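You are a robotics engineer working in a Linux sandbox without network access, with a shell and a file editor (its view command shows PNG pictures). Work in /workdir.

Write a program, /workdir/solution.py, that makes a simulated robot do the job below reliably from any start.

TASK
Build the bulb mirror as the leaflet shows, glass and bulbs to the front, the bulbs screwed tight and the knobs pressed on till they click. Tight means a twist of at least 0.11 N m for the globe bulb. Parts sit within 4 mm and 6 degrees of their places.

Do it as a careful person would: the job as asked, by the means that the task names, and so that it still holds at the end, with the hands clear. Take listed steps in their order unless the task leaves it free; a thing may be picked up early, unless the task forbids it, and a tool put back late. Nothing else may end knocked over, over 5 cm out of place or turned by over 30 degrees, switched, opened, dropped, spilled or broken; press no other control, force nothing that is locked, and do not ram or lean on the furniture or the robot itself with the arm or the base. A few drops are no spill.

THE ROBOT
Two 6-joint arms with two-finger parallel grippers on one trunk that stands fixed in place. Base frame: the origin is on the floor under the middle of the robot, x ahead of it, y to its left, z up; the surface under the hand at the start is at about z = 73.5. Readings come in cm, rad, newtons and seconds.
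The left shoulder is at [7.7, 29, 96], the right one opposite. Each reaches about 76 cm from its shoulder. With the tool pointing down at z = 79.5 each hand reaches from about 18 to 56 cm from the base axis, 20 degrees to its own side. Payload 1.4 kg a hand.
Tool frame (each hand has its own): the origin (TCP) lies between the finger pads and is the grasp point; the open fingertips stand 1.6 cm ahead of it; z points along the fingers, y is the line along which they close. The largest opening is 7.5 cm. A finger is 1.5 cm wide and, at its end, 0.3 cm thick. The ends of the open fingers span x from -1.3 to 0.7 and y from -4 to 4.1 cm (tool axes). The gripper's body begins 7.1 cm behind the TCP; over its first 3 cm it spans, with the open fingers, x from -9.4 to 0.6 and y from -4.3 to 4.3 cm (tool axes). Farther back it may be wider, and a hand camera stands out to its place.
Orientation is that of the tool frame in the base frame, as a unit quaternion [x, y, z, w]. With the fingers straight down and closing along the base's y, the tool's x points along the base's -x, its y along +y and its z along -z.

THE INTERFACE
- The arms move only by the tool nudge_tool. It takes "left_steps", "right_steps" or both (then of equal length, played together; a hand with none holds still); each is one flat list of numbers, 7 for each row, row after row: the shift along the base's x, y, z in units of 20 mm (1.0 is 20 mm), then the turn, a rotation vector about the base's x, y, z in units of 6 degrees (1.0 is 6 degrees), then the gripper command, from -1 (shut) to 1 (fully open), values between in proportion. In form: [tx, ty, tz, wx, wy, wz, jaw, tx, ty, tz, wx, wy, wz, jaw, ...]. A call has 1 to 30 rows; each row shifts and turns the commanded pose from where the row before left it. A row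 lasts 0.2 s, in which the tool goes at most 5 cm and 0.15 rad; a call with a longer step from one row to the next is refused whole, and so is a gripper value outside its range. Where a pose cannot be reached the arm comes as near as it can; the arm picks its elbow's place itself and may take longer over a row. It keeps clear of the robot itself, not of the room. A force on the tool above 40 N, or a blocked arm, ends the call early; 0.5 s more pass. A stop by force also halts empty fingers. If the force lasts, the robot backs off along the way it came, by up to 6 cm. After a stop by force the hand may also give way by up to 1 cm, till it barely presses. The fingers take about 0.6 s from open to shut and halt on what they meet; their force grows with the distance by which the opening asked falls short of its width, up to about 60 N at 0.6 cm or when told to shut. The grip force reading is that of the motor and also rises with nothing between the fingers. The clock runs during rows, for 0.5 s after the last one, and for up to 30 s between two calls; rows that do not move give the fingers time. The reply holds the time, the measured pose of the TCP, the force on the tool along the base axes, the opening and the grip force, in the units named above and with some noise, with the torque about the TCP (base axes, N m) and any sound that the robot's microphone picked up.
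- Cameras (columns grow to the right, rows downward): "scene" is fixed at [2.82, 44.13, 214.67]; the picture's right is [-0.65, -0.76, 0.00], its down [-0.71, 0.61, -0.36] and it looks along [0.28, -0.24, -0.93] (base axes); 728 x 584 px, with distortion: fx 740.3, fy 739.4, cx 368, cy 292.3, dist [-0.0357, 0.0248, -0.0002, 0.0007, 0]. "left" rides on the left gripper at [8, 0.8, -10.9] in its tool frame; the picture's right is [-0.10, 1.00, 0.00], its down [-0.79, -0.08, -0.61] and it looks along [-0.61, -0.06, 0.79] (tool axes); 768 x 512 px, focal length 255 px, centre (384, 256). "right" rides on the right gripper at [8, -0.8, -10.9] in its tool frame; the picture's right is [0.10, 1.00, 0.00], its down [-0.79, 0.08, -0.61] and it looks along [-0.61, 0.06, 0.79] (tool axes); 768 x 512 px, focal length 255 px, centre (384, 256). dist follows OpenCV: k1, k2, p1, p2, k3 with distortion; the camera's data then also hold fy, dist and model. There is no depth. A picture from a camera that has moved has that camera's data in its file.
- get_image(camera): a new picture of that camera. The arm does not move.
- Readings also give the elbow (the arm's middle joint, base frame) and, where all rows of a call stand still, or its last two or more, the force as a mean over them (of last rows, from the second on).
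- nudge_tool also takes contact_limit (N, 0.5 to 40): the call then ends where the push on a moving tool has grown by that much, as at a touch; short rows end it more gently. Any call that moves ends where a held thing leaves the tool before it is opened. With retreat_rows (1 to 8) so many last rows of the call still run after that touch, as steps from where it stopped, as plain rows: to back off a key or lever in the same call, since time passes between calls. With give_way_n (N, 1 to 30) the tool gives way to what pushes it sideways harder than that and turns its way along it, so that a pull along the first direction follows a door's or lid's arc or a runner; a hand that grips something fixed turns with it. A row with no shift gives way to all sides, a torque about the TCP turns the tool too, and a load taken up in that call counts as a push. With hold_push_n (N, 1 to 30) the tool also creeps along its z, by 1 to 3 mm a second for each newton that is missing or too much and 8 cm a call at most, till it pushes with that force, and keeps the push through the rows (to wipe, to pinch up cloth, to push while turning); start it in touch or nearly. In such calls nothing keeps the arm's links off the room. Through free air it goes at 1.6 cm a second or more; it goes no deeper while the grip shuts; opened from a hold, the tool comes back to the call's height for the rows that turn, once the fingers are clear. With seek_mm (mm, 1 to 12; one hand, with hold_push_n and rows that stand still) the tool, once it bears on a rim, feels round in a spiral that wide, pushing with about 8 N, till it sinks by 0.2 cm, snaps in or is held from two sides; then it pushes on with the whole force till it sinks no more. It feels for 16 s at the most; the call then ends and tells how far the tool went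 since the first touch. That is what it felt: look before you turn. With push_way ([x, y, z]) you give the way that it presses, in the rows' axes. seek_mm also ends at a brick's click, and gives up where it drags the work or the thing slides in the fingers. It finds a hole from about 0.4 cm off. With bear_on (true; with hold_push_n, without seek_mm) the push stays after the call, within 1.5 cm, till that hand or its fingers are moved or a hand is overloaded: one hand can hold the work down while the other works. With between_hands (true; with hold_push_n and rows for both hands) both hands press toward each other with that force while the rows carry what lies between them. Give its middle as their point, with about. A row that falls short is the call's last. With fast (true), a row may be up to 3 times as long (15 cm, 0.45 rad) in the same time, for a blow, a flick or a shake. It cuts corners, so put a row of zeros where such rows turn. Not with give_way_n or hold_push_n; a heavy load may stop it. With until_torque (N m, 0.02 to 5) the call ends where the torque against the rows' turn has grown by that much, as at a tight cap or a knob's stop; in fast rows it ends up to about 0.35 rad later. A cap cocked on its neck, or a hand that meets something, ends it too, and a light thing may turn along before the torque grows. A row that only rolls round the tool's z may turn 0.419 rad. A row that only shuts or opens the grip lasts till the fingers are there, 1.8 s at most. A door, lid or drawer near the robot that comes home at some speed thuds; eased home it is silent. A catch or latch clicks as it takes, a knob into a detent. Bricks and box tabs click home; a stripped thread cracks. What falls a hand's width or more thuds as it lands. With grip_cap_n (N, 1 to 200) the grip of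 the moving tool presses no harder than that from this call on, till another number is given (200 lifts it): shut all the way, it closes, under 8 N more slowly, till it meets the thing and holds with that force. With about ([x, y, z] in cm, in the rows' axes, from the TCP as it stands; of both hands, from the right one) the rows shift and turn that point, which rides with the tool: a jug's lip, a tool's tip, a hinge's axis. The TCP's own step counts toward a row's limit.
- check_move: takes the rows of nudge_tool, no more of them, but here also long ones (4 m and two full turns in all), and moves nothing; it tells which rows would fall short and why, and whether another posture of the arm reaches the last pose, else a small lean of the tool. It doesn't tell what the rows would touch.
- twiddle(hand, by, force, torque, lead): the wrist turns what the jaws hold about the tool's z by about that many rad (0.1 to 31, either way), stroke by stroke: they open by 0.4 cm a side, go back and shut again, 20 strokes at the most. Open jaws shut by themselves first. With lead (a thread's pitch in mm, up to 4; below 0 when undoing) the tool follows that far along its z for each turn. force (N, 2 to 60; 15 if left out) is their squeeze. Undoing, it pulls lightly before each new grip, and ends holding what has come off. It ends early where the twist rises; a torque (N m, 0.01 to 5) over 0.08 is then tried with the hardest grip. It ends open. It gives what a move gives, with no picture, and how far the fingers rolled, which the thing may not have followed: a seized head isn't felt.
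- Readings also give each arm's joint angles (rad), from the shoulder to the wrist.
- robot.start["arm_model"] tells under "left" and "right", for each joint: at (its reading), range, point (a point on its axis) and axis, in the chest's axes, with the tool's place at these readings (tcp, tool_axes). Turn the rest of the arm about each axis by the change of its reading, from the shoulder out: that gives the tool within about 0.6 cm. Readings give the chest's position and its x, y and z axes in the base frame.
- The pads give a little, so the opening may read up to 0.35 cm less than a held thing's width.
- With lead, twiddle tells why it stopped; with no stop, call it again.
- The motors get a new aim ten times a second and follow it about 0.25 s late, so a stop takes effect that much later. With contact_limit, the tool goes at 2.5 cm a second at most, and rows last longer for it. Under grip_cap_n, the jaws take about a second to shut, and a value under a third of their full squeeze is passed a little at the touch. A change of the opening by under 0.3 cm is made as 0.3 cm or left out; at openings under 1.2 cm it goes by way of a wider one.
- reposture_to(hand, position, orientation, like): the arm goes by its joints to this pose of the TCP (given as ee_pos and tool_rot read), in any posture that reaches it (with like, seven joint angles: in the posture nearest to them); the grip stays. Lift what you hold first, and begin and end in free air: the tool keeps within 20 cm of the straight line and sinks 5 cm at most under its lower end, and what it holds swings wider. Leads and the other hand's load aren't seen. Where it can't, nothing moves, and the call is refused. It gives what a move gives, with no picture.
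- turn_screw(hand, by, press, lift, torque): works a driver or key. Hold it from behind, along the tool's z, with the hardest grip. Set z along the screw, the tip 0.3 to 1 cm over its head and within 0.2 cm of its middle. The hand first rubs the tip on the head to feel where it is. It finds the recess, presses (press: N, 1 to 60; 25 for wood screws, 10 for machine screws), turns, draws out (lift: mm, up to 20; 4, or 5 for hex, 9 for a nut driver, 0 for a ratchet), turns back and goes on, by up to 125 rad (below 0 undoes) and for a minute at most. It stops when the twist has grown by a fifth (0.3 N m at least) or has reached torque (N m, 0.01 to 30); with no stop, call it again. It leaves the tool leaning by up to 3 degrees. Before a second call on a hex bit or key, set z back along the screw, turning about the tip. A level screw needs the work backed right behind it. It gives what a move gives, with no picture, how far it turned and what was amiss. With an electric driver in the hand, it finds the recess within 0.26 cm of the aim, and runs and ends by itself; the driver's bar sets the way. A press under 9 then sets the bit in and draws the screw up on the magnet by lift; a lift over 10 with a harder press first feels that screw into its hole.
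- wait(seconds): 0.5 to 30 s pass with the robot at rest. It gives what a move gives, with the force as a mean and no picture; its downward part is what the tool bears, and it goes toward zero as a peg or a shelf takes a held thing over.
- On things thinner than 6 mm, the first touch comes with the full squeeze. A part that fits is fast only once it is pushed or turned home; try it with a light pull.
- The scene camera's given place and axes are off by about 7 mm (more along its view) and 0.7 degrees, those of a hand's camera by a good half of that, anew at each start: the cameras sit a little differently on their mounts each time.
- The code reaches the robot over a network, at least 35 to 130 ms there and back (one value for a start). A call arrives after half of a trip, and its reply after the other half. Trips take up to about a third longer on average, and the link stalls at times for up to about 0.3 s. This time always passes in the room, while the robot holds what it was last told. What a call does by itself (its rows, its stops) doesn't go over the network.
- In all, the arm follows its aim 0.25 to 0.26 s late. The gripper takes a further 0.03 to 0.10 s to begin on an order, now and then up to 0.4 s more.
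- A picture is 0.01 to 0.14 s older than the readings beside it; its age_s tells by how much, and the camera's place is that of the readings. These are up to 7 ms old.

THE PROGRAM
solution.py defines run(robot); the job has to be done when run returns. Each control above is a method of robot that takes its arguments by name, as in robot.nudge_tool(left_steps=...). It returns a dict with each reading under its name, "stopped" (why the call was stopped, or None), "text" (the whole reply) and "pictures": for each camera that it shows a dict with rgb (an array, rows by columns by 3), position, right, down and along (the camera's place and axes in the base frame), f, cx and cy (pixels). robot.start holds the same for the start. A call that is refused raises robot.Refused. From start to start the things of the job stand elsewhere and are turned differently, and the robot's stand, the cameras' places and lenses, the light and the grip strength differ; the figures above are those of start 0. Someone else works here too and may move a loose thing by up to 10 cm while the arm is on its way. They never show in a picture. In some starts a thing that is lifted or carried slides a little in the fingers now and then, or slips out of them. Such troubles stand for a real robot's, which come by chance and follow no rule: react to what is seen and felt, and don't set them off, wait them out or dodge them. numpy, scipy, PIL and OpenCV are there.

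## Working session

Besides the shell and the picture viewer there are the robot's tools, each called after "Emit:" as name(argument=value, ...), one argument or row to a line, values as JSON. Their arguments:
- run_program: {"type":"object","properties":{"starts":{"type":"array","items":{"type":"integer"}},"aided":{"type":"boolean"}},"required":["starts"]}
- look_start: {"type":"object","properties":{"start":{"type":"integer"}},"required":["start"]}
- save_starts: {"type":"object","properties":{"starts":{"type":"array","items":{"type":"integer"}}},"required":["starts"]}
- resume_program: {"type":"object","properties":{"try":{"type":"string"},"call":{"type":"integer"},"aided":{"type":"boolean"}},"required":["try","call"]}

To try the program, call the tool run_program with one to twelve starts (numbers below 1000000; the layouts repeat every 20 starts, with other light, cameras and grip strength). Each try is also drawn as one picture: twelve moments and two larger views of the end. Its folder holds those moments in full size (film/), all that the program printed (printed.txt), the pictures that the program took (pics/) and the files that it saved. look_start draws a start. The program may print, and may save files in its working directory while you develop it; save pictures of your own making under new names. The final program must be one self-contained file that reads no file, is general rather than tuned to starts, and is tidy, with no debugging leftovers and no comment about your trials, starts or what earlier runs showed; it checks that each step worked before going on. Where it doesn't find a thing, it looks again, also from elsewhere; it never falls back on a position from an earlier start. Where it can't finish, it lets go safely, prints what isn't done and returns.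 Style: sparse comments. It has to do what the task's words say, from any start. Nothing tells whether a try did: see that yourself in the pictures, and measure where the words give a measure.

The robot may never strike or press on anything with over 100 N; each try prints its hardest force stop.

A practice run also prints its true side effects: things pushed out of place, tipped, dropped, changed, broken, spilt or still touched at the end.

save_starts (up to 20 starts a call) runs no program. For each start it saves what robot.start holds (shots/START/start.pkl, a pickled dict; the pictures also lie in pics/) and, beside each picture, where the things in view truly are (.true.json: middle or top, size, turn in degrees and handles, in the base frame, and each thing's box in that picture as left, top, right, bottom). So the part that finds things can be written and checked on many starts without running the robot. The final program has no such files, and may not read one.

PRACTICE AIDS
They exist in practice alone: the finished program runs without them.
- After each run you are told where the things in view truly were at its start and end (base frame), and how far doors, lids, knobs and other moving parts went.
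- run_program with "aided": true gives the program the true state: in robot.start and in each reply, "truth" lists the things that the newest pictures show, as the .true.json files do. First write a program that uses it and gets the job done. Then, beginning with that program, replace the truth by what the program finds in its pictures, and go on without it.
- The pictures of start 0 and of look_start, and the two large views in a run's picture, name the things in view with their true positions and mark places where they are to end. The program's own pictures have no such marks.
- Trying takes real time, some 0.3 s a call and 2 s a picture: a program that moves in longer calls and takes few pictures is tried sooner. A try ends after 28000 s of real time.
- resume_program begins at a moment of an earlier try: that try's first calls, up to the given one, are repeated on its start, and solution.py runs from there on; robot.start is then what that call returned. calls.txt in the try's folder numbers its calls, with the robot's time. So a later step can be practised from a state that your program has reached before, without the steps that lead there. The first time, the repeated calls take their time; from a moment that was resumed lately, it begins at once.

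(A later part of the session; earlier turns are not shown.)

```bash
cd /workdir; cat src/e_rig.py src/g_grasp.py
```

```text
# ---------------------------------------------------------------- moving

def fixed_box(low, high, T=EYE):
    low, high = np.array(low, float), np.array(high, float)
    return np.r_[T[:3, :3].ravel(), apply(T, (low + high) / 2), (high - low) / 2, 0]


TABLE_BOX = fixed_box((-20, -150, 0), (150, 150, TABLE))
TRUNK = np.array([fixed_box((-12, -44, 60), (16.3, 44, 87.6)), fixed_box((-12, -6, 60), (0, 6, 200))])


def distance_to(points, radii, boxes, cap=4.0):
    """Least gap between spheres (poses x spheres) and boxes, for each pose."""
    R, centre, half, rounding = boxes[:, :9].reshape(-1, 3, 3), boxes[:, 9:12], boxes[:, 12:15], boxes[:, 15]
    extent = (abs(R) @ half[..., None])[..., 0] + rounding[:, None] + cap
    low, high = points.min(0) - radii[:, None], points.max(0) + radii[:, None]
    s, b = np.nonzero(((low[:, None] < centre + extent) & (high[:, None] > centre - extent)).all(2))
    outside = abs((points[:, s] - centre[b]).swapaxes(0, 1) @ R[b]) - half[b][:, None]
    gaps = norm(np.maximum(outside, 0)) + np.minimum(outside.max(2), 0) - (rounding[b] + radii[s])[:, None]
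    return gaps.min(0, initial=cap)


def shifted(T, boxes):
    return np.c_[(T[:3, :3] @ boxes[:, :9].reshape(-1, 3, 3)).reshape(-1, 9), apply(T, boxes[:, 9:12]), boxes[:, 12:]]


def placed(T, spheres):
    """Centres of spheres in each of the poses T."""
    return spheres[:, :3] @ T[..., :3, :3].swapaxes(-1, -2) + T[..., None, :3, 3]


def room_for(T, spheres, boxes):
    """Least gap between a rigid set of spheres and boxes, for each of the poses T."""
    flat = T.reshape(-1, 4, 4)
    parts = [distance_to(placed(part, spheres), spheres[:, 3], boxes)
             for part in np.array_split(flat, len(flat) // 100 + 1)]
    return np.concatenate(parts).reshape(T.shape[:-2])


def between(T0, T1, step=0.5):
    """Poses on the straight way from T0 to T1, without T0."""
    d = difference(T1, T0)
    count = int(max(norm(d[:3]) / step, norm(d[3:]) / (4 * step * DEG))) + 1
    u = np.arange(1, count + 1)[:, None] / count
    return frame(Rotation.from_rotvec(d[3:] * u).as_matrix() @ T0[:3, :3], T0[:3, 3] + d[:3] * u)


def subdivide(a, b, step=2 * DEG):
    return np.linspace(a, b, int(abs(b - a).max() / step) + 2)


class Rig:
    """The robot's controls, on top of what is known of the arms and the things."""

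    def __init__(self, robot):
        self.robot, self.belief = robot, Belief()
        self.left, self.right = Arm(self.belief, 'left'), Arm(self.belief, 'right')
        self.room = np.array([TABLE_BOX])
        self.fingers = self.belief.add('fingers', SHAPES['knob'])
        self.take(robot.start)
        for arm in self.belief.arms:
            arm.anchor()

    def other(self, arm):
        return self.left if arm is self.right else self.right

    def take(self, reply):
        self.reply = reply
        for arm in self.belief.arms:
            joints = np.delete(reply[arm.name + '_joint angles'], 2)
            arm.read(forward(arm.side, joints)[:3, :3], reply[arm.name + '_ee_pos'])
            arm.gap, arm.force = reply[arm.name + '_finger_gap'], np.array(reply[arm.name + '_force'])
            arm.torque = np.array(reply[arm.name + '_torque'])

    def picture(self, arm):
        shot = self.robot.get_image(camera=arm.name)['pictures'][arm.name]
        R = Rotation.from_matrix(np.array([shot['right'], shot['down'], shot['along']]).T).as_matrix()
        T = frame(R, shot['position']) @ inv(nominal_mount(arm.side))
        arm.read(T[:3, :3], T[:3, 3])
        return View(arm, shot['rgb'])

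    def look(self, arm, things=None):
        view = self.picture(arm)
        view.matches = self.belief.observe(view, things)
        return view

    def look_at_fingers(self, view):
        """Finds how the camera sits on its hand."""
        self.fingers.shape = finger_shape(view.arm.side, view.arm.gap)
        self.belief.put(self.fingers, view.arm, EYE, np.zeros(6))
        found = self.belief.observe(view, [self.fingers]).get(self.fingers)
        self.fingers.known, self.fingers.parent = False, None
        view.mask = hand_mask(view.arm.mount, view.arm.gap)
        return bool(found and found.good)

    def held(self, arm):
        return next((t for t in self.belief.things if t.known and t.parent is arm), None)

    def obstacles(self, arm, ignore=(), other_arm=True):
        ignore = [*ignore, arm and self.held(arm)]
        boxes = [t.boxes() for t in self.belief.things if t.known and t not in ignore]
        if other_arm:
            spheres = self.other(arm).boxes()
            spheres[:, 15] += 0.3 * (spheres[:, 15] > 1.5) * spheres[:, 15] ** 0.5
            boxes.append(spheres)
        return np.vstack([self.room] + boxes)

    def clearance(self, arm, q, boxes, gap=None, load=None):
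        """Free space round the arm and its load (thing, pose in the hand) at joint readings q."""
        q = np.reshape(q, (-1, 6))
        free = np.full(len(q), -9.0)
        valid = np.flatnonzero(joint_room(q) > 1.5)
        for part in np.array_split(valid, len(valid) // 60 + 1) if len(valid) else []:
            C = arm.frames(q[part])
            centres, radii, berth = arm.spheres(C, gap)
            radii = radii + berth
            if load:
                probes = load[0].shape.probes
                centres = np.concatenate([centres, placed(C[:, 6] @ load[1], probes)], 1)
                radii = np.r_[radii, probes[:, 3]]
            column = fixed_box((0, -5.5, -5), (0, 5.5, 7), arm.shoulder) + np.r_[np.zeros(12), 5.5, 0, 0, 0]
            own = norm(centres[:, 12:, None] - centres[:, None, :9]) - radii[12:, None] - radii[:9] + 3
            free[part] = np.min([distance_to(centres[:, 1:], radii[1:], np.vstack([boxes, TRUNK])),
                                 distance_to(centres[:, 10:], radii[10:], column[None]),
                                 own[:, 2:].min((1, 2))], 0)
        return free

    def route(self, arm, goal, berth=1.5):
        """Corners of a free way through joint space, or None."""
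        thing, boxes, start = self.held(arm), self.obstacles(arm), arm.q
        load = thing and (thing, thing.local)
        ends = self.clearance(arm, [start, goal], boxes, load=load)

        def passable(q):
            need = np.min([np.full(len(q), berth), ends[0] + 0.1 * abs(q - start).max(1) / DEG,
                           ends[1] + 0.1 * abs(q - goal).max(1) / DEG], 0)
            return self.clearance(arm, q, boxes, load=load) >= need - 0.15

        def free(a, b):
            return passable(subdivide(a, b)).all()

        if ends[1] < -1:
            return None
        if free(start, goal):
            return [start, goal]
        way = self.detour(arm, start, goal, free) or self.search(start, goal, passable)
        if way is None:
            return None
        for _ in range(2):
            corners = np.vstack([way[:1]] + [np.linspace(a, b, 4)[1:] for a, b in zip(way, way[1:])])
            way, i = [corners[0]], 0
            while i < len(corners) - 1:
                i = next(j for j in range(len(corners) - 1, i, -1) if j == i + 1 or free(corners[i], corners[j]))
                way.append(corners[i])
            way.reverse()
        return way

    def detour(self, arm, start, goal, free):
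        options = []
        for q in (start, goal):
            T = arm.pose(q)
            moved = [move(Z * up) @ T @ move(0, 0, -back) for up, back in ((5, 0), (0, 5), (10, 2), (16, 2), (4, 10))]
            options.append([q] + [v for v in arm.solve(np.array(moved)) if joint_room(v) > 2 and free(q, v)])
        for a, b in sorted(itertools.product(*options), key=lambda p: norm(p[0] - start) + norm(p[1] - goal))[1:]:
            if free(a, b):
                return [start, a, b, goal]
        return None

    def search(self, start, goal, passable):
        """Grows two random trees until they meet."""
        trees, rng = [([start], [0]), ([goal], [0])], self.belief.rng

        def extend(tree, target):
            nodes, parents = tree
            near = int(norm((np.array(nodes) - target) * (2, 2, 2, 1, 1, 0.7)).argmin())
            steps = subdivide(nodes[near], target)
            reach = np.argmin(np.r_[passable(steps[1:]), False])
            for k in sorted({*range(8, reach, 8), reach} - {0}):
                nodes.append(steps[k])
                parents.append(near)
                near = len(nodes) - 1
            return near, reach == len(steps) - 1

        def branch(tree, k):
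            return [tree[0][k]] + (branch(tree, tree[1][k]) if k else [])

        for attempt in range(500):
            one, two = trees[::1 - 2 * (attempt % 2)]
            middle = start + (goal - start) * rng.random()
            target = middle + rng.normal(size=6) * rng.uniform(0.1, 0.8) + rng.random() * np.r_[0, -0.5, np.zeros(4)]
            i, _ = extend(one, np.clip(target, LOW + 0.05, HIGH - 0.05))
            j, met = extend(two, one[0][i])
            if met:
                way = branch(one, i)[::-1] + branch(two, j)[1:]
                return way[::-1] if attempt % 2 else way
        return None

    def send(self, arm, path, **options):
        """Plays one row for each joint position; gives False where the robot stopped short."""
        for first in range(0, len(path), 30):
            rows, travel = [], 0
            for q in path[first:first + 30]:
                arm.way = np.clip(arm.way + (q - arm.goal) / (0.1 * DEG), -1, 1)
                aim = q + arm.play * arm.way
                step = difference(forward(arm.side, aim), forward(arm.side, arm.aim))
                rows += [*step[:3] / 2, *step[3:] / (6 * DEG), arm.jaw]
                travel += abs(q - arm.goal).max()
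                arm.goal, arm.aim = q, aim
            self.take(self.robot.nudge_tool(**{arm.name + '_steps': [float(v) for v in rows]}, **options))
            arm.age(travel)
            if self.reply['stopped'] or 'out of reach' in self.reply['text']:
                arm.anchor()
                return False
        return True

    def follow(self, arm, way, speed=3.2, rest=1, **options):
        """Runs along close joint positions with at most speed cm in a row, easing in and out."""
        way = np.vstack([arm.goal, way])
        T = forward(arm.side, way)
        turns = norm((T[1:, :3, :3] - T[:-1, :3, :3]).reshape(-1, 9)) / np.sqrt(2)
        cost = np.max([norm(np.diff(T[:, :3, 3], axis=0)), turns * 28, abs(np.diff(way, axis=0)).max(1) * 25], 0)
        length = np.r_[0, np.cumsum(cost + 1e-9)]
        for count in itertools.count(1):
            k = np.arange(1, count + 1)
            steps = np.minimum(1, np.minimum(k * 0.4, (count + 1 - k) * 0.3 + 0.05))
            if steps.sum() * speed >= length[-1]:
                break
        marks = np.r_[np.cumsum(steps) / steps.sum(), np.ones(rest)] * length[-1]
        return self.send(arm, np.stack([np.interp(marks, length, q) for q in way.T], 1), **options)

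    def go(self, arm, goal, speed=3.2):
        """Moves through free space to joint readings or to a tool pose."""
        goal = arm.solve(goal) if goal.ndim == 2 else goal
        for berth in (1.5, 1.5, 0.8, 0.4):
            arm.anchor()
            way = self.route(arm, goal, berth)
            if way is not None:
                if self.follow(arm, np.vstack([subdivide(a, b)[1:] for a, b in zip(way, way[1:])]), speed):
                    return
        raise Blocked(f'the {arm.name} arm found no way')

    def trace(self, arm, poses, speed=1.0, **options):
        """Moves the tool through close poses, on from where it was last told to be."""
        way = arm.solve(np.concatenate([[arm.pose(arm.goal)], poses]))
        if not joint_room(way[1:]).min() > 0.3:
            raise Blocked(f'a move lies out of the {arm.name} arm\'s reach')
        return self.follow(arm, way[1:], speed, **options)

    def line(self, arm, T, speed=1.0, **options):
        return self.trace(arm, between(arm.pose(arm.goal), T), speed, **options)

    def step(self, arm, T, point=(0, 0, 0), slack=0.5, speed=0.7):
        """A short, exact move of a point of the hand; the sticky wrist isn't reversed for less than slack degrees."""
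        arm.anchor()
        goal, aim = arm.solve(T), apply(T, point)
        if not joint_room(goal) > 0.3:
            raise Blocked(f'a move lies out of the {arm.name} arm\'s reach')
        lazy = (abs(goal - arm.q) < slack * DEG) & ((goal - arm.q) * arm.way < 0) & (np.arange(6) > 2)
        goal = np.where(lazy, arm.q, goal)
        J = joint_twists(arm.side, arm.frames())[:, :3]
        goal[:3] += np.linalg.solve(J[:3] + np.cross(J[3:].T, aim).T, aim - apply(arm.pose(goal), point))
        return self.follow(arm, subdivide(arm.q, goal)[1:], speed)

    def grip(self, arm, gap, **options):
        arm.jaw = float(np.clip(gap / 3.75 - 1, -1, 1))
        self.send(arm, [arm.goal], **options)
        return arm.gap


# ---------------------------------------------------------------- grasps and seats

class Handling:
    """How one kind of part is held, and how it slides down its z to get home."""

    def __init__(self, grasps, costs, widths, firm, twins, stroke, keys):
        self.grasps, self.costs, self.twins, self.stroke = grasps, costs, twins, stroke
        self.widths, self.firm = np.broadcast_to(widths, len(grasps)), np.broadcast_to(firm, len(grasps))
        self.keys, self.width, self.pairs = np.array(keys, float), np.max(widths), None

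    def pairings(self):
        """Which grasps (rows) leave room for a second hand to come into which others (columns)."""
        if self.pairs is None:
            first, second = hand_spheres(self.width), hand_spheres(self.width + 2)
            held = np.array([grasp if firm else squared(grasp) for grasp, firm in zip(self.grasps, self.firm)])
            held, rows = np.unique(held.round(3), axis=0, return_inverse=True)
            centres, reach = placed(held, first).reshape(-1, 3), np.tile(first[:, 3], len(held))[:, None] + second[:, 3]
            self.pairs = np.zeros((len(self.grasps),) * 2, bool)
            for j in np.flatnonzero(self.firm):
                gaps = [cdist(centres, spot) - reach for spot in placed(self.grasps[j] @ move(0, 0, [0, -3]), second)]
                self.pairs[:, j] = (np.min(gaps, 0).reshape(len(held), -1).min(1) > 0)[rows.ravel()]
        return self.pairs


def squared(grasp):
    """A grasp of the pane once the pads lie flat on it."""
    twist = np.cross(grasp[:3, 1], Y * np.sign(grasp[1, 1]))
    return frame(exp6(np.r_[0, 0, 0, twist])[:3, :3] @ grasp[:3, :3], grasp[:3, 3])


def fingertip_depth(tilt):
    return 1.6 * np.cos(tilt * DEG) + 1.0 * abs(np.sin(tilt * DEG))


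def handlings():
    spins, table = rz(np.arange(0, 360, 15)), {}
    z, side, tilt, flip = grid((8.5, 10.6, 13), (0, -90, 90), np.arange(-40, 51, 10), (0, 180))
    z, side, tilt, flip = (v[(side == 0) | (z == 10.6)] for v in (z, side, tilt, flip))
    table['post'] = Handling(move(0, 0, z) @ rz(90 + side) @ move(-0.5, 0, 0) @ ry(90 + tilt) @ rz(flip),
                             0.12 * abs(z - 10) + abs(tilt - 20) / 100, np.where(side, 3.0, 3.6), True, EYE[None],
                             POCKET_DEPTH, [(-1.8, 0, 0), (1.8, 0, 0)])
    x, tilt, flip = grid((0, -2, 2), np.arange(-40, 41, 10), (0, 180))
    table['rail'] = Handling(move(x, -fingertip_depth(tilt) - 0.05, 0) @ rz(tilt) @ rx(-90) @ rz(flip),
                             0.15 * abs(x) + abs(tilt) / 60, 3.6, True, ry([0, 180]), STUD_TOP - POST_TOP,
                             [(-POCKET_X, 0, -1.8), (POCKET_X, 0, -1.8)])
    x, tilt, flip, lean = grid(np.arange(-7.5, 8, 2.5), np.arange(-60, 61, 10), (0, 180), (0, 6, 12, 18, 24))
    table['pane'] = Handling(move(x, 0, PANE_HEIGHT - 0.4) @ rx(lean) @ ry(180 + tilt) @ rz(flip),
                             0.1 * abs(x) + abs(tilt) / 150 + lean / 8, 0.4, lean == 0, EYE[None], PANE_HEIGHT + 0.1,
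                             [(-PANE_WIDTH / 2, 0, 0), (PANE_WIDTH / 2, 0, 0)])
    tilt = np.arange(-30, 31, 10)
    table['bulb'] = Handling(ry(180 + tilt), abs(tilt) / 25, 4.0, True, spins, THREAD, [(0, 0, -BULB_TIP)])
    high, tilt = grid((0, 1), np.arange(-60, 61, 10))
    tips = move(0, 0, 0.4 + 0.85 * high + fingertip_depth(tilt)) @ ry(180 + tilt)
    table['knob'] = Handling(tips, abs(tilt) / 60 + high, 2.4, high == 0, spins, SHAFT_TOP - BASE_TOP, [(0, 0, 0)])
    table['finial'] = Handling(tips, abs(tilt) / 100 + high, 2.1, True, spins, 1.3, [(0, 0, 0)])
    return table


def hand_spheres(gap):
    rows = arm_spheres(gap)
    rows = rows[rows[:, 0] == 6]
    return np.c_[rows[:, 1:4], rows[:, 4] + rows[:, 5]]


def stack(*poses):
    return np.stack(np.broadcast_arrays(*poses), -3)


def longest_run(ok):
    """Along the first axis, the length of the longest cyclic run of True and the index where it ends."""
    runs, run = [], np.zeros(ok.shape[1:], int)
    for row in np.concatenate([ok, ok]):
        run = (run + 1) * row
        runs.append(np.minimum(run, len(ok)))
    return np.max(runs, 0), np.argmax(runs, 0) % len(ok)


THREAD = 1.4
HANDLING = handlings()
SMALL = ('finial', 'knob', 'bulb')
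SPARE = {'post': 2.0, 'rail': 2.0, 'pane': 2.2, 'bulb': 1.6, 'knob': 1.0, 'finial': 1.0}
LIFT = 4


class Seat:
    """A place in the mirror, in the frame of its base; hosts are the seats of the parts that carry it."""

    def __init__(self, kind, local, hosts=()):
        self.kind, self.local, self.hosts, self.how = kind, local, hosts, HANDLING[kind]
        self.thing, self.done, self.poses, self.free = None, False, None, None

    def boxes(self):
        return Thing(self.kind).boxes(self.local)

    def prepare(self, boxes):
        """Tool poses for each twin and grasp, and which of them keep the hand clear of the mirror."""
        how = self.how
        T = self.local @ how.twins[:, None] @ how.grasps
        heights = np.linspace(0, how.stroke + 1.8, 2 + int(how.stroke / 3))[1:]
        self.poses = stack(T, T @ move(0, 0, -3), *[move(self.local[:3, 2] * h) @ T for h in heights])
        self.free = room_for(self.poses, hand_spheres(how.width + 0.8), boxes).min(-1) > 0.1
        self.free &= how.firm

    def merit(self, ease):
        """Merit of each grasp and its best twin, from the ease of each twin (first axis) and grasp."""
        if self.kind != 'bulb':
            return ease.max(0) - self.how.costs, ease.argmax(0)
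        length, end = longest_run(ease > 0)
        return np.where(length > 4, 0.6 + np.minimum(length, 10) / 8, -9) - self.how.costs, end


def mirror_seats():
    """The leaflet's steps in their order."""
    foot = BASE_TOP - POCKET_DEPTH
    posts = [Seat('post', move(x, POCKET_Y, foot)) for x in (POCKET_X, -POCKET_X)]
    rail = Seat('rail', move(0, POCKET_Y, foot + POST_TOP + 1.8), posts)
    seats = posts + [Seat('pane', move(0, POCKET_Y + GROOVE_Y, BASE_TOP), posts), rail]
    seats += [Seat('finial', post.local @ move(0, 0, POST_TOP + 3.6), [post]) for post in posts]
    seats += [Seat('knob', move(x, SHAFT_Y, BASE_TOP)) for x in (-SHAFT_X, SHAFT_X)]
    sockets = [(post, T) for T in SOCKETS['post'] for post in posts[::-1]] + [(rail, T) for T in SOCKETS['rail']]
    seats += [Seat('bulb', host.local @ T @ move(0, 0, BULB_TIP - THREAD), [host]) for host, T in sockets]
    boxes = [Thing('base').boxes(), fixed_box((-50, -50, -9), (50, 50, 0))]
    for seat in seats:
        seat.prepare(np.vstack(boxes))
        boxes.append(seat.boxes())
    return seats


def base_handles(with_posts):
    """Tool poses and widths for dragging the base: by a pocket's wall, or by a post once both are in."""
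    if with_posts:
        x, way, tilt, flip = grid((-POCKET_X, POCKET_X), (0, 1), np.arange(0, 61, 10), (0, 180))
        yaw = np.where(way, 90 + 90 * np.sign(x), 90)
        back = np.where(way, 0.7, 1.5) * np.cos(tilt * DEG)
        T = move(x, POCKET_Y, 11.4) @ rz(yaw) @ move(-back, 0, 0) @ ry(90 + tilt) @ rz(flip)
        return T, np.where(way, 3.0, 3.6), tilt / 100 + 0.3 * (1 - way)
    x, way, tilt, flip = grid((-1, 1), (0, 1), (-20, -10, 0, 10, 20), (0, 180))
    T = move(np.where(way, 13.4 * x, POCKET_X * x), np.where(way, POCKET_Y, 4.85), BASE_TOP + 0.45) @ rz(90 * way)
    return T @ ry(180 + tilt) @ rz(flip) @ move(0.45, 0, 0), np.where(way, 2.2, 2.3), abs(tilt) / 40


def ease_of(room, free=0.6):
    return np.where((room > 3) & (free > 0.1), np.minimum(free, 0.6) + np.minimum(room, 12) / 10, -9)


def comfort(rig, arm, poses, boxes, gap, load=None, wanted=True):
    """How well the arm does at all of these poses (last axis); below 0 where it can't."""
    q = arm.solve(poses)
    room = np.where(wanted, joint_room(q).min(-1), -9)
    free = np.full(room.shape, -9.0)
    free[room > 3] = rig.clearance(arm, q[room > 3], boxes, gap, load).reshape(-1, q.shape[-2]).min(1)
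    return ease_of(room, free)


def rate_picks(rig, arm, thing, pose=None, ignore=()):
    """Ease of each twin and grasp of a part where it lies."""
    how, pose = HANDLING[thing.kind], thing.pose() if pose is None else pose
    T = pose @ how.twins[:, None] @ how.grasps
    poses = stack(T, T @ move(0, 0, -2), T @ move(0, 0, -4), move(Z * LIFT) @ T)
    boxes = rig.obstacles(arm, [thing, *ignore], other_arm=False)
    if thing.kind != 'pane':
        boxes = np.vstack([boxes, thing.boxes(pose)])
    return comfort(rig, arm, poses, boxes, how.width + SPARE[thing.kind])


def vantages(rig, arm, points, boxes, blinds, near, count=4000):
    """Free joint readings from which the arm's camera sees the points, with the share seen and the eye."""
    rng, middle = rig.belief.rng, points.mean(0)
    q = rng.uniform(LOW, HIGH, (count, 6))
    T = rz(heading(middle - arm.shoulder[:3, 3]) + rng.normal(0, 15, count)) @ ry(rng.uniform(-10, 115, count)) \
        @ turn(2, q[:, 4] - np.pi / 2) @ turn(0, q[:, 5]) @ FLANGE @ arm.mount
    pixel = np.c_[rng.uniform(130, 640, count), rng.uniform(70, 260, count)]
    pixel[:, 1] = np.where(abs(pixel[:, 0] - CENTRE[0]) < 190, 35 + pixel[:, 1] / 2, pixel[:, 1])
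    sight = unit(np.c_[(pixel - CENTRE) / FOCAL, np.ones(count)])
    T[:, :3, 3] = middle - (T[:, :3, :3] @ sight[..., None])[..., 0] * rng.uniform(*near, (count, 1))
    q = arm.solve(T @ inv(arm.mount))
    keep = np.flatnonzero((joint_room(q) > 5) & (T[:, 2, 3] > TABLE + 6))[:900]
    thing = rig.held(arm)
    keep = keep[rig.clearance(arm, q[keep], boxes, load=thing and (thing, thing.local)) > 1.4][:250]
    mask, seen = hand_mask(arm.mount, arm.gap), []
    for camera in T[keep]:
        uv, depth = project(camera, points)
        seen.append(((depth > 0) & (sample(mask, uv) == 0)
                     & ~blocked(camera[:3, 3], points, blinds, np.full(len(blinds), -0.1))).mean())
    return q[keep], np.array(seen), T[keep, :3, 3]
```

```bash
cd /workdir; cat src/h_plan.py
```

```text
# ---------------------------------------------------------------- planning

FOOTPRINT = np.c_[np.stack(grid(np.linspace(-13.5, 13.5, 15), np.linspace(-5, 5, 6), [1.6]), 1), np.full(90, 1.3)]


class Planner(Rig):
    """Chooses hands, grasps and where the mirror stands."""

    def __init__(self, robot):
        super().__init__(robot)
        self.seats, self.base, self.front_edge, self.middle = mirror_seats(), None, None, None

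    def mirror(self):
        return [t for t in self.belief.things if t.known and self.base in (t, t.parent)]

    def loose(self, *kinds):
        return [t for t in self.belief.things if t.known and t.parent is None and t.kind in kinds]

    def seat_pose(self, seat):
        """Where a seat truly is, given how the parts that carry it stand."""
        hosts = [host.thing.pose() @ inv(host.local) for host in seat.hosts] or [self.base.pose()]
        if len(hosts) == 1:
            return hosts[0] @ seat.local
        keys = apply(seat.local, seat.how.keys + Z * seat.how.stroke)
        a, b = apply(hosts[1], keys[0]), apply(hosts[0], keys[1])
        return move((a + b) / 2) @ rz(heading(b - a)) @ move(-keys.mean(0)) @ seat.local

    def rate_seat(self, arm, seat, stand=None):
        """Ease of each twin and grasp at a seat, with the earlier seats filled."""
        stand = self.base.pose() if stand is None else stand
        before = self.seats[:self.seats.index(seat)]
        gone = self.loose(*{s.kind for s in before if not s.done} - {seat.kind}) + [seat.thing]
        mirror = np.vstack([self.base.boxes(EYE)] + [s.boxes() for s in before])
        boxes = np.vstack([self.obstacles(arm, gone + self.mirror(), other_arm=False), shifted(stand, mirror)])
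        return comfort(self, arm, stand @ seat.poses, boxes, seat.how.width + 0.8, wanted=seat.free)

    def supply_costs(self, thing, ignore=()):
        """For each arm, what it costs to get a part into each grasp."""
        how, costs = HANDLING[thing.kind], {}
        direct = {arm: rate_picks(self, arm, thing, ignore=ignore).max(0) > 0 for arm in self.belief.arms}
        for arm in self.belief.arms:
            if thing.kind in SMALL or thing.kind == 'rail':
                regrasp = 1.0 if direct[arm].any() and thing.kind != 'rail' else 20
            else:
                possible = how.pairings() & direct[self.other(arm)][:, None]
                regrasp = np.where(possible, 1 + 0.2 * how.costs[:, None], 20).min(0)
            costs[arm] = np.where(direct[arm], 0, regrasp)
        return costs

    def supplies(self, seats):
        """The supply costs for each of the coming seats, with the easiest parts used first."""
        costs, gone = [], []
        for kind, group in itertools.groupby(seats, lambda seat: seat.kind):
            parts, count = self.loose(kind), len(list(group))
            each = sorted((self.supply_costs(thing, gone) for thing in parts),
                          key=lambda cost: sum(c.mean() for c in cost.values()))
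            costs += (each + [{arm: np.zeros(1) for arm in self.belief.arms}] * count)[:count]
            gone += parts
        return costs

    def stands(self, ignore):
        """Poses of the base on the free table between the trays."""
        x, y, yaw = grid(self.front_edge + np.arange(7, 34, 2), self.middle + np.arange(-10, 11, 2),
                         np.arange(-60, 61, 10))
        T = move(x, y, TABLE) @ rz(yaw - 90)
        parts = [t.boxes() for t in self.loose('post', 'rail')] + [TRUNK]
        return T[self.fits(T, ignore, 0.8) & (room_for(T, FOOTPRINT, np.vstack(parts)) > 2.8)]

    def fits(self, T, ignore, berth, overhang=1):
        boxes = np.vstack([self.obstacles(None, self.mirror() + ignore, other_arm=False)[1:], TRUNK])
        on_table = placed(T, FOOTPRINT)[..., 0].min(-1) > self.front_edge - overhang
        return on_table & (room_for(T, FOOTPRINT, boxes) > berth)

    def choose_stand(self, seats):
        """The pose of the base that serves most of the coming seats, and the way there."""
        small = self.loose(*SMALL)
        T = self.stands(small)
        supply = dict(zip(seats, self.supplies(seats)))
        alive, score = np.ones(len(T), bool), np.zeros(len(T))
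        served = np.zeros(len(T), int)
        for seat in seats:
            best = np.full(len(T), -9.0)
            for arm in self.belief.arms:
                if alive.any() and np.min(supply[seat][arm]) < 5:
                    ease = np.full((alive.sum(),) + seat.free.shape, -9.0)
                    q = inverse(arm.side, (inv(arm.root) @ T[alive])[:, None, None] @ seat.poses[seat.free])
                    ease[:, seat.free] = ease_of(joint_room(q - arm.errors[0]).min(-1) - 2)
                    merit = seat.merit(ease.swapaxes(0, 1))[0] - supply[seat][arm]
                    best[alive] = np.maximum(best[alive], merit.max(1))
            alive &= (best > -2) & ((seat.kind != 'bulb') | (abs(heading(T[:, :3, 1])) < 36))
            score += alive * (best + 1)
            served += alive
        here = self.base.pose()
        score -= norm(T[:, :2, 3] - here[:2, 3]) / 30 + 0.7 * ~self.fits(T, [], 0.8)
        options = []
        for k in np.argsort(-score)[:40]:
            count = next((i for i, seat in enumerate(seats[:served[k]])
                          if not self.can_serve(seat, supply[seat], T[k])), served[k])
            way = self.drag_way(T[k], small) if count else None
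            if way is not None:
                options.append((score[k] * count / served[k], k, way))
                if count == served[k] or len(options) > 5:
                    break
        if not options:
            raise NoPlan(f'there is no place for the mirror from which a {seats[0].kind} can be fitted')
        return max(options, key=lambda option: option[0])[2]

    def can_serve(self, seat, supply, stand=None):
        return any((seat.merit(self.rate_seat(arm, seat, stand))[0] - supply[arm]).max() > -2
                   for arm in self.belief.arms if np.min(supply[arm]) < 5)

    def drag_way(self, goal, ignore):
        """Close poses along which the base can slide to a goal, or None."""
        start, rng = self.base.pose(), self.belief.rng
        start = move(*start[:2, 3], TABLE) @ rz(heading(start[:3, 0]))
        yaw = wrap(heading(goal[:3, 0]) - heading(start[:3, 0]))
        best = None
        for attempt in range(60):
            centres = [start[:3, 3], goal[:3, 3]]
            shares = [0, 1]
            if attempt:
                via = np.r_[goal[0, 3] + rng.normal(0, 4), self.middle + rng.normal(0, 2), TABLE]
                centres[1:1], shares[1:1] = [via, via], [rng.random() * 0.3, 1 - rng.random() * 0.3]
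            knots = np.c_[centres, np.array(shares) * yaw / 4]
            knots = np.vstack([knots[:1]] + [subdivide(a, b, 0.7)[1:] for a, b in zip(knots, knots[1:])])
            way = move(knots[:, :3]) @ rz(heading(start[:3, 0]) + knots[:, 3] * 4)
            if self.fits(way[2:], ignore, 0.1, 7).all():
                cost = len(way) + 30 * (not self.fits(way[2:], [], 0.1, 7).all()) \
                    + 20 * (not self.fits(way[4:], ignore, 0.7, 7).all() if len(way) > 4 else 0)
                if best is None or cost < best[0]:
                    best = cost, way
                if cost == len(way) and not attempt:
                    break

    def choose_handle(self, way):
        """Arm, tool pose on the base, width and the number of poses of the way that this grip can serve."""
        handles, widths, costs = base_handles(self.seats[1].done)
        mirror = np.vstack([t.boxes(t.local if t.parent else EYE) for t in self.mirror()])
        if not self.seats[1].done:
            mirror = mirror[1:]
        options = []
        for arm in self.belief.arms:
            boxes = self.obstacles(arm, self.mirror(), other_arm=False)
            room = joint_room(arm.solve(way[:, None, None] @ stack(handles, handles @ move(0, 0, -4))))
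            for k in np.flatnonzero(room[0].min(1) > 4):
                count = 0
                for i in sorted({*range(0, len(way), 3), len(way) - 1}):
                    T = way[i] @ handles[k] @ move(0, 0, [0, -4])
                    near = np.vstack([boxes, shifted(way[i], mirror)])
                    if room[i, k].min() < 4 or self.clearance(arm, arm.solve(T), near, widths[k] + 1).min() < 0.1:
                        break
                    count = i + 1
                ease = min(room[:max(count, 1), k].min(), 12) / 10
                options.append((count / len(way) * 8 + ease - costs[k], arm, handles[k], widths[k], count))
        best = max(options, key=lambda option: option[0], default=None)
        if best is None or best[-1] < min(4, len(way)):
            raise NoPlan('no hand can move the base')
        return best[1:]

    def choose_part(self, seat):
        """The part and the arm for a seat, with the merit of each grasp there; None where nothing serves."""
        merits = {arm: seat.merit(self.rate_seat(arm, seat))[0] for arm in self.belief.arms}
        options = []
        for thing in self.loose(seat.kind):
            for arm, costs in self.supply_costs(thing).items():
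                options.append(((merits[arm] - costs).max(), thing, arm, merits[arm]))
        best = max(options, key=lambda option: option[0], default=[-9])
        return best[1:] if best[0] > -2 else None

    def plan_handover(self, thing, arm, merit, gives):
        """The giver's grasp, this hand's grasp and the pose in which a part changes hands."""
        how, giver, rng = HANDLING[thing.kind], self.other(arm), self.belief.rng
        boxes = np.vstack([self.obstacles(arm, [thing], other_arm=False), TRUNK])
        pairs = np.argwhere(how.pairings() & (gives > -6)[:, None] & (merit > -2))
        count = 2500
        for i, j in pairs[np.argsort(-gives[pairs[:, 0]] - merit[pairs[:, 1]])][:80]:
            held = how.grasps[i] if how.firm[i] else squared(how.grasps[i])
            tilt = 14 if thing.kind == 'pane' else 60
            T = move(rng.uniform((27, -20, 86), (52, 25, 104), (count, 3))) @ rz(rng.uniform(0, 360, count)) \
                @ rx(rng.normal(0, tilt, count)) @ ry(rng.normal(0, tilt, count)) @ move(-centre_of(thing))
            q = [hand.solve(T[:, None] @ G @ move(0, 0, [0, -4])) for hand, G in ((giver, held), (arm, how.grasps[j]))]
            room = np.minimum(joint_room(q[0]).min(1), joint_room(q[1]).min(1))
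            order = np.argsort(-np.minimum(room, 14) - 40 * T[:, 2, 2] * (thing.kind == 'pane'))
            for k in order[room[order] > 6][:60]:
                if room_for(T[k], thing.shape.probes, boxes) > 2.5 \
                        and self.clearance(giver, q[0][k], boxes[:-2]).min() > 1.5 \
                        and self.clearance(arm, q[1][k], boxes[:-2]).min() > 1.5 \
                        and self.clearance(arm, q[1][k], giver.boxes(q[0][k, 0]), how.width + 2).min() > 0.4:
                    return i, j, T[k]
        raise NoPlan(f'the {thing.kind} cannot be passed from hand to hand')

    def plan_relay(self, thing, arm, carries, merit=None, avoid=()):
        """A grasp with which to move a small part, and a free spot from which a grasp of merit can take it."""
        how, rng, count = HANDLING[thing.kind], self.belief.rng, 600
        boxes = np.vstack([self.obstacles(arm, [thing], other_arm=False), TRUNK, *avoid])
        spots = np.c_[self.front_edge + rng.uniform(3, 34, count), self.middle + arm.side * rng.uniform(-12, 46, count),
                      np.full(count, TABLE)]
        for tray in self.loose('frame tray', 'bulb tray'):
            spots[(abs(apply(inv(tray.pose()), spots)[:, :2]) < (13, 16)).all(1), 2] += TRAY_FLOOR
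        free = room_for(move(spots), np.array([[0, 0, 1.5, 1.2]]), boxes[boxes[:, 11] + boxes[:, 14] > TABLE + 1])
        spots = spots[free > 2]
        options = []
        for spot in spots[np.argsort(norm(spots - thing.pose()[:3, 3]))][::max(1, len(spots) // 14)]:
            there = rate_picks(self, arm, thing, move(spot))
            carry = carries + there.max(0)
            score = carry.max() + (0 if merit is None else (there.max(0) + merit).max())
            options.append((score - 0.04 * len(options), carry.argmax(), move(spot) @ how.twins[there[:, carry.argmax()].argmax()]))
        best = max(options, key=lambda option: option[0], default=[-9])
        if best[0] < -2:
            raise NoPlan(f'there is no free spot for the {thing.kind}')
        return best[1:]


def centre_of(thing):
    return Z * {'post': 9, 'pane': 8, 'knob': 1, 'finial': 1.6}.get(thing.kind, 0)
```

```bash
cd /workdir; cat src/i_hands.py
```

```text
# ---------------------------------------------------------------- looking, picking and moving things

class Lost(Failed):
    """A thing is not where it was believed to be."""

    def __init__(self, thing):
        super().__init__(f'the {thing.kind} is not where it was')
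        self.thing = thing


GRIP = {'post': 55, 'rail': 55, 'pane': 55, 'bulb': 20, 'knob': 55, 'finial': 25}


def centred(local, thing):
    """A part's pose in the hand once the pads have squared it up."""
    axes = local[:3, :3]
    k = abs(axes[1]).argmax()
    if thing.kind not in SMALL:
        twist = np.cross(axes[:, k] * np.sign(axes[1, k]), Y)
    else:
        twist = np.zeros(3) if thing.kind == 'bulb' else np.cross(axes[:, 2], unit(axes[:, 2] * (1, 0, 1)))
    local = exp6(np.r_[0, 0, 0, twist]) @ local
    return move(-Y * apply(local, centre_of(thing))[1]) @ local


def around(T, radius, heights):
    angle, z = grid(np.arange(8) * np.pi / 4, heights)
    return apply(T, np.c_[radius * np.cos(angle), radius * np.sin(angle), z])


class Hands(Planner):
    """Skills of the two hands."""

    def note(self, *words):
        pass

    def sighted(self, view, thing, sigmas=(), about=None):
        """Whether a thing shows in a picture, if need be after allowing that it has shifted."""
        found = view.matches.get(thing)
        for sigma in sigmas:
            if found is None or found.good:
                break
            before = self.belief.P[thing.slot, thing.slot].copy()
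            self.belief.loosen(thing, sigma, about)
            found = self.belief.match(view, thing)
            if found and found.good and found.score > 0.5:
                self.belief.update(*found.measurement)
                found = self.belief.observe(view, [thing]).get(thing)
            else:
                self.belief.P[thing.slot, thing.slot] = before
                found = found and view.matches[thing]
        return bool(found and found.good)

    def spot(self, arm, thing):
        """Looks at a thing that lies on the table or is held."""
        if isinstance(thing.parent, Arm):
            return self.sighted(self.look(arm), thing, [spread((k, 0.02, k), (1, 8 * k, 1)) for k in (0.25, 0.7)], EYE)
        return self.sighted(self.look(arm), thing, [spread((k, k, 0.03), (0.2, 0.2, 5 * k)) for k in (0.4, 1.2)])

    def sweep_boxes(self, arm, sweep):
        load = self.held(arm)
        return np.vstack([arm.boxes(q) for q in sweep] + [load.boxes(arm.pose(q) @ load.local) for q in sweep if load])

    def watch(self, arm, points, sweep=(), near=(13, 24), rate=None):
        """Brings the arm's camera to bear on points, clear of the other arm's coming poses (joint readings)."""
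        blinds = self.obstacles(arm)
        boxes = np.vstack([blinds, self.sweep_boxes(self.other(arm), sweep)]) if len(sweep) else blinds
        q, seen, eye = vantages(self, arm, points, boxes, blinds, near)
        if not len(q) or seen.max() == 0:
            return False
        sight = eye - points.mean(0)
        score = 3 * seen / seen.max() - norm(sight) / 12 - abs(q - arm.q).max(1) / 4 + (rate(unit(sight)) if rate else 0)
        for k in np.argsort(-score)[:3]:
            try:
                self.go(arm, q[k])
                return True
            except Blocked:
                continue
        return False

    def park(self, arm):
        self.go(arm, tool((27, 42 * arm.side, 104), 20 * arm.side, 15))

    def make_way(self, arm, sweep):
        """Takes an idle arm out of the space that the other one is about to use."""
        if self.clearance(arm, arm.q, self.sweep_boxes(self.other(arm), sweep))[0] < 2.5 and not self.held(arm):
            self.park(arm)

    def travel(self, arm, T):
        """Moves a hand through free space, with the idle one out of its way."""
        if not joint_room(arm.solve(T)) > 1.5:
            raise Blocked(f'a place lies out of the {arm.name} arm\'s reach')
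        self.make_way(self.other(arm), subdivide(arm.q, arm.solve(T), 15 * DEG)[1:])
        try:
            self.go(arm, T)
        except Blocked:
            if self.held(self.other(arm)):
                raise
            self.park(self.other(arm))
            self.go(arm, T)

    def close_in(self, arm, thing, grasp, opening):
        """Brings the open fingers round a thing, looking on the way."""
        self.grip(arm, opening)
        self.travel(arm, thing.pose() @ grasp @ move(0, 0, -4))
        for back in (4, 2.4):
            expected = thing.pose() @ grasp
            if not self.spot(arm, thing) and back == 4:
                raise Lost(thing)
            if norm(difference(thing.pose() @ grasp, expected)[:3]) > 0.6:
                self.step(arm, thing.pose() @ grasp @ move(0, 0, -back))
            self.step(arm, thing.pose() @ grasp @ move(0, 0, -2.4 * (back == 4)))
        if norm(difference(thing.pose() @ grasp, arm.pose())[:3]) > 0.15:
            self.step(arm, thing.pose() @ grasp)

    def seize(self, arm, thing, index):
        how = HANDLING[thing.kind]
        width, leaning = how.widths[index], thing.kind == 'pane' and not how.firm[index]
        self.close_in(arm, thing, how.grasps[index], width + SPARE[thing.kind])
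        self.note('grasp', arm, thing, thing.pose() @ how.grasps[index])
        self.grip(arm, 0, grip_cap_n=12 if leaning else GRIP[thing.kind])
        if not max(width - 0.5, 0.08) < arm.gap < width + 0.35 + leaning:
            self.let_go(arm, width)
            raise Lost(thing)
        local = centred(inv(arm.pose()) @ thing.pose(), thing)
        self.belief.put(thing, arm, local, spread((0.12, 0.04, 0.12), (0.6, 2, 0.6)), EYE)

    def pick(self, arm, thing, index):
        self.belief.respin(thing, HANDLING[thing.kind].twins[rate_picks(self, arm, thing)[:, index].argmax()])
        self.seize(arm, thing, index)
        arm.anchor()
        self.line(arm, move(Z * LIFT) @ arm.pose(), 0.8)
        self.grip(arm, 0, grip_cap_n=GRIP[thing.kind])
        self.check_hold(arm, thing)

    def check_hold(self, arm, thing, look=True):
        """Makes sure that the thing is still between the fingers, and sees how it sits there."""
        if arm.gap < max(HANDLING[thing.kind].widths.min() - 0.7, 0.08):
            self.belief.put(thing, None, thing.pose(), spread(3, 30))
            raise Lost(thing)
        return look and self.spot(arm, thing)

    def let_go(self, arm, width, back=3.5):
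        self.grip(arm, width + 0.9)
        arm.anchor()
        self.line(arm, arm.pose() @ move(0, 0, -back), 1.0)

    def hand_over(self, arm, thing, merit):
        """The other hand fetches a part and passes it to this one; gives this hand's grasp."""
        how, giver = HANDLING[thing.kind], self.other(arm)
        i, j, meeting = self.plan_handover(thing, arm, merit, rate_picks(self, giver, thing).max(0) - how.costs)
        self.pick(giver, thing, i)
        self.travel(giver, meeting @ inv(thing.local))
        self.check_hold(giver, thing)
        self.seize(arm, thing, j)
        self.let_go(giver, how.widths[i], 4)
        self.check_hold(arm, thing)
        return j

    def put_down(self, arm, thing, pose):
        """Lowers a part until it stands, and lets go."""
        self.travel(arm, move(Z * 2.5) @ pose @ inv(thing.local))
        self.check_hold(arm, thing)
        self.step(arm, move(Z * 0.9) @ pose @ inv(thing.local))
        self.press(arm, thing, lambda: pose, 2.5)
        self.belief.put(thing, None, move(*thing.pose()[:2, 3], pose[2, 3]) @ frame(pose[:3, :3], np.zeros(3)),
                        spread((0.4, 0.4, 0.05), (0.3, 0.3, 2)))
        self.let_go(arm, arm.gap + 0.2)

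    def relay(self, arm, thing, merit=None, avoid=()):
        carries = rate_picks(self, arm, thing).max(0) - HANDLING[thing.kind].costs
        index, pose = self.plan_relay(thing, arm, carries, merit, avoid)
        self.pick(arm, thing, index)
        self.put_down(arm, thing, pose)

    def fetch(self, arm, thing, merit):
        """Gets a part into a grasp of merit; gives that grasp's index."""
        for _ in range(3):
            ease = rate_picks(self, arm, thing).max(0)
            score = merit + np.where(ease > 0, ease / 2, -20)
            if score.max() > (-2 if thing.kind == 'rail' else max(merit.max() - 0.5, -2)):
                break
            if thing.kind not in SMALL:
                try:
                    return self.hand_over(arm, thing, merit)
                except NoPlan:
                    break
            self.relay(arm, thing, merit)
        if score.max() < -2:
            raise NoPlan(f'the {thing.kind} cannot be gripped as it has to be')
        self.pick(arm, thing, score.argmax())
        return score.argmax()

    def view_base(self, arm):
        self.watch(arm, apply(self.base.pose(), FOOTPRINT[::7, :3] + Z * 1.5), near=(22, 32), rate=lambda u: u[:, 2])
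        if not self.spot(arm, self.base):
            raise Lost(self.base)

    def drag(self, way):
        """Slides the base along the table, as far along the way as one grip allows."""
        arm, handle, width, count = self.choose_handle(way)
        self.note('drag', arm.name, count, len(way))
        self.make_way(self.other(arm), arm.solve(way[:count:4] @ handle))
        self.close_in(arm, self.base, handle, width + 1.2)
        self.grip(arm, 0, grip_cap_n=55)
        if abs(arm.gap - width + 0.1) > 0.4:
            self.let_go(arm, width + 0.3)
            raise Lost(self.base)
        hold = inv(self.base.pose()) @ arm.pose()
        arm.anchor()
        self.trace(arm, way[1:count] @ hold, 1.2)
        T = arm.pose() @ inv(hold)
        self.belief.put(self.base, None, move(*T[:2, 3], TABLE) @ rz(heading(T[:3, 0])), spread((0, 0, 0.05), 0.2))
        self.belief.loosen(self.base, spread((0.5, 0.5, 0), (0, 0, 4)), move(arm.pose()[:3, 3]))
        self.let_go(arm, width + 0.3, 4)
        if not self.spot(arm, self.base):
            self.view_base(arm)
        return count == len(way)

    # ------------------------------------------------------------ fitting

    def miss(self, thing, goal):
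        """How far a held part's leading points lie beside their way home, and how far above home."""
        keys = HANDLING[thing.kind].keys
        offsets = apply(inv(goal) @ thing.pose(), keys) - keys
        return norm(offsets[:, :2]).max(), offsets[:, 2].mean()

    def carry_to(self, arm, thing, T, **options):
        tip = apply(thing.local, HANDLING[thing.kind].keys.mean(0))
        self.step(arm, T @ inv(thing.local), tip, 0.25 if thing.kind in ('pane', 'rail') else 0.6, **options)

    def press(self, arm, thing, goal, light, hard=None):
        """Feeds a part home until it resists with light newtons, or with hard ones once it is nearly there."""
        stroke, axis = HANDLING[thing.kind].stroke, goal()[:3, 2]
        rest, lead, heard = arm.force @ axis, np.zeros(6), False
        for _ in range(40):
            height = self.miss(thing, goal())[1]
            stride = 0.4 if height > stroke - 0.9 else np.clip(height - 0.5, 0.4, 2.5)
            self.carry_to(arm, thing, goal() @ move(0, 0, height - stride))
            lead += arm.goal - arm.q
            push, height = arm.force @ axis - rest, self.miss(thing, goal())[1]
            heard |= 'click' in self.reply['text']
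            self.note('press', arm, thing, goal(), push)
            if heard or self.reply['stopped'] or height < -1.2 \
                    or push > (hard if hard and height < stroke - 0.35 else light):
                break
        if not self.reply['stopped']:
            self.follow(arm, subdivide(arm.goal, arm.goal - 0.8 * lead)[1:], 1.0)
        return heard

    def line_up(self, arm, seat, thing):
        """Holds a part just clear of its seat and squares it up in the pictures of both hands."""
        how, viewer = seat.how, self.other(arm)
        host = seat.hosts[0].thing if seat.hosts else self.base

        def at(height):
            return self.seat_pose(seat) @ move(0, 0, how.stroke + height)

        self.travel(arm, at(2.0) @ inv(thing.local))
        self.belief.loosen(thing, spread((0.06, 0.01, 0.06), (0.2, 1, 0.2)), EYE)
        self.check_hold(arm, thing)
        self.carry_to(arm, thing, at(1.2))
        sweep = arm.solve(at(np.linspace(-how.stroke, 2, 4)) @ inv(thing.local))
        sweep = [*sweep, arm.solve(at(-how.stroke) @ inv(thing.local) @ move(0, 0, -4))]
        keys = how.keys if thing.kind in ('pane', 'rail') else how.keys.mean(0)[None]
        for key in keys[np.argsort(norm(apply(at(0), keys) - viewer.shoulder[:3, 3]))[::-1]]:
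            R = at(0)[:3, :3]
            weak = R[:, :2] @ np.linalg.eigh((R.T @ self.belief.doubt(thing, host, apply(at(0), key)) @ R)[:2, :2])[1][:, 1]
            slope = 0.5 if thing.kind in ('post', 'pane', 'bulb') else 0.15
            if self.watch(viewer, around(at(0) @ move(key), 2.2, (0.2, 1.6)), sweep,
                          rate=lambda u: -2 * abs(u @ R[:, 2] - slope) - 1.5 * abs(u @ weak)):
                self.spot(viewer, thing)
            else:
                self.make_way(viewer, sweep)
            self.note('seen', arm, thing, self.seat_pose(seat))
        self.carry_to(arm, thing, at(0.7))
        self.look(arm)
        self.spot(viewer, thing)
        for _ in range(4):
            self.carry_to(arm, thing, at(0.3))
            self.note('near', arm, thing, self.seat_pose(seat))
            if self.miss(thing, self.seat_pose(seat))[0] < 0.1:
                break

    def fit(self, arm, seat, thing):
        """Slides a held part into its seat and lets go."""
        how, viewer = seat.how, self.other(arm)
        for attempt in range(5):
            self.line_up(arm, seat, thing)
            self.note('lined up')
            clicked = self.press(arm, thing, lambda: self.seat_pose(seat), 4, 30 if thing.kind == 'knob' else 7)
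            self.belief.loosen(thing, spread((0.15, 0.02, 0.15), (0.6, 2, 0.6)), EYE)
            self.spot(viewer, thing)
            self.note('pressed', arm, thing, self.seat_pose(seat))
            if self.miss(thing, self.seat_pose(seat))[1] < 0.4:
                break
            arm.anchor()
            self.line(arm, self.seat_pose(seat) @ move(0, 0, how.stroke + 2) @ inv(thing.local), 0.8)
        else:
            raise Failed(f'the {thing.kind} does not go in')
        width = arm.gap + 0.1
        self.belief.put(thing, self.base, inv(self.base.pose()) @ self.seat_pose(seat),
                        spread((0.04, 0.04, 0.2), (0.6, 0.6, 0.5)))
        seat.thing, seat.done = thing, True
        self.let_go(arm, width)
        self.look(arm)
        self.look(viewer)
        self.note('left', arm, thing, self.base.pose() @ seat.local)
```

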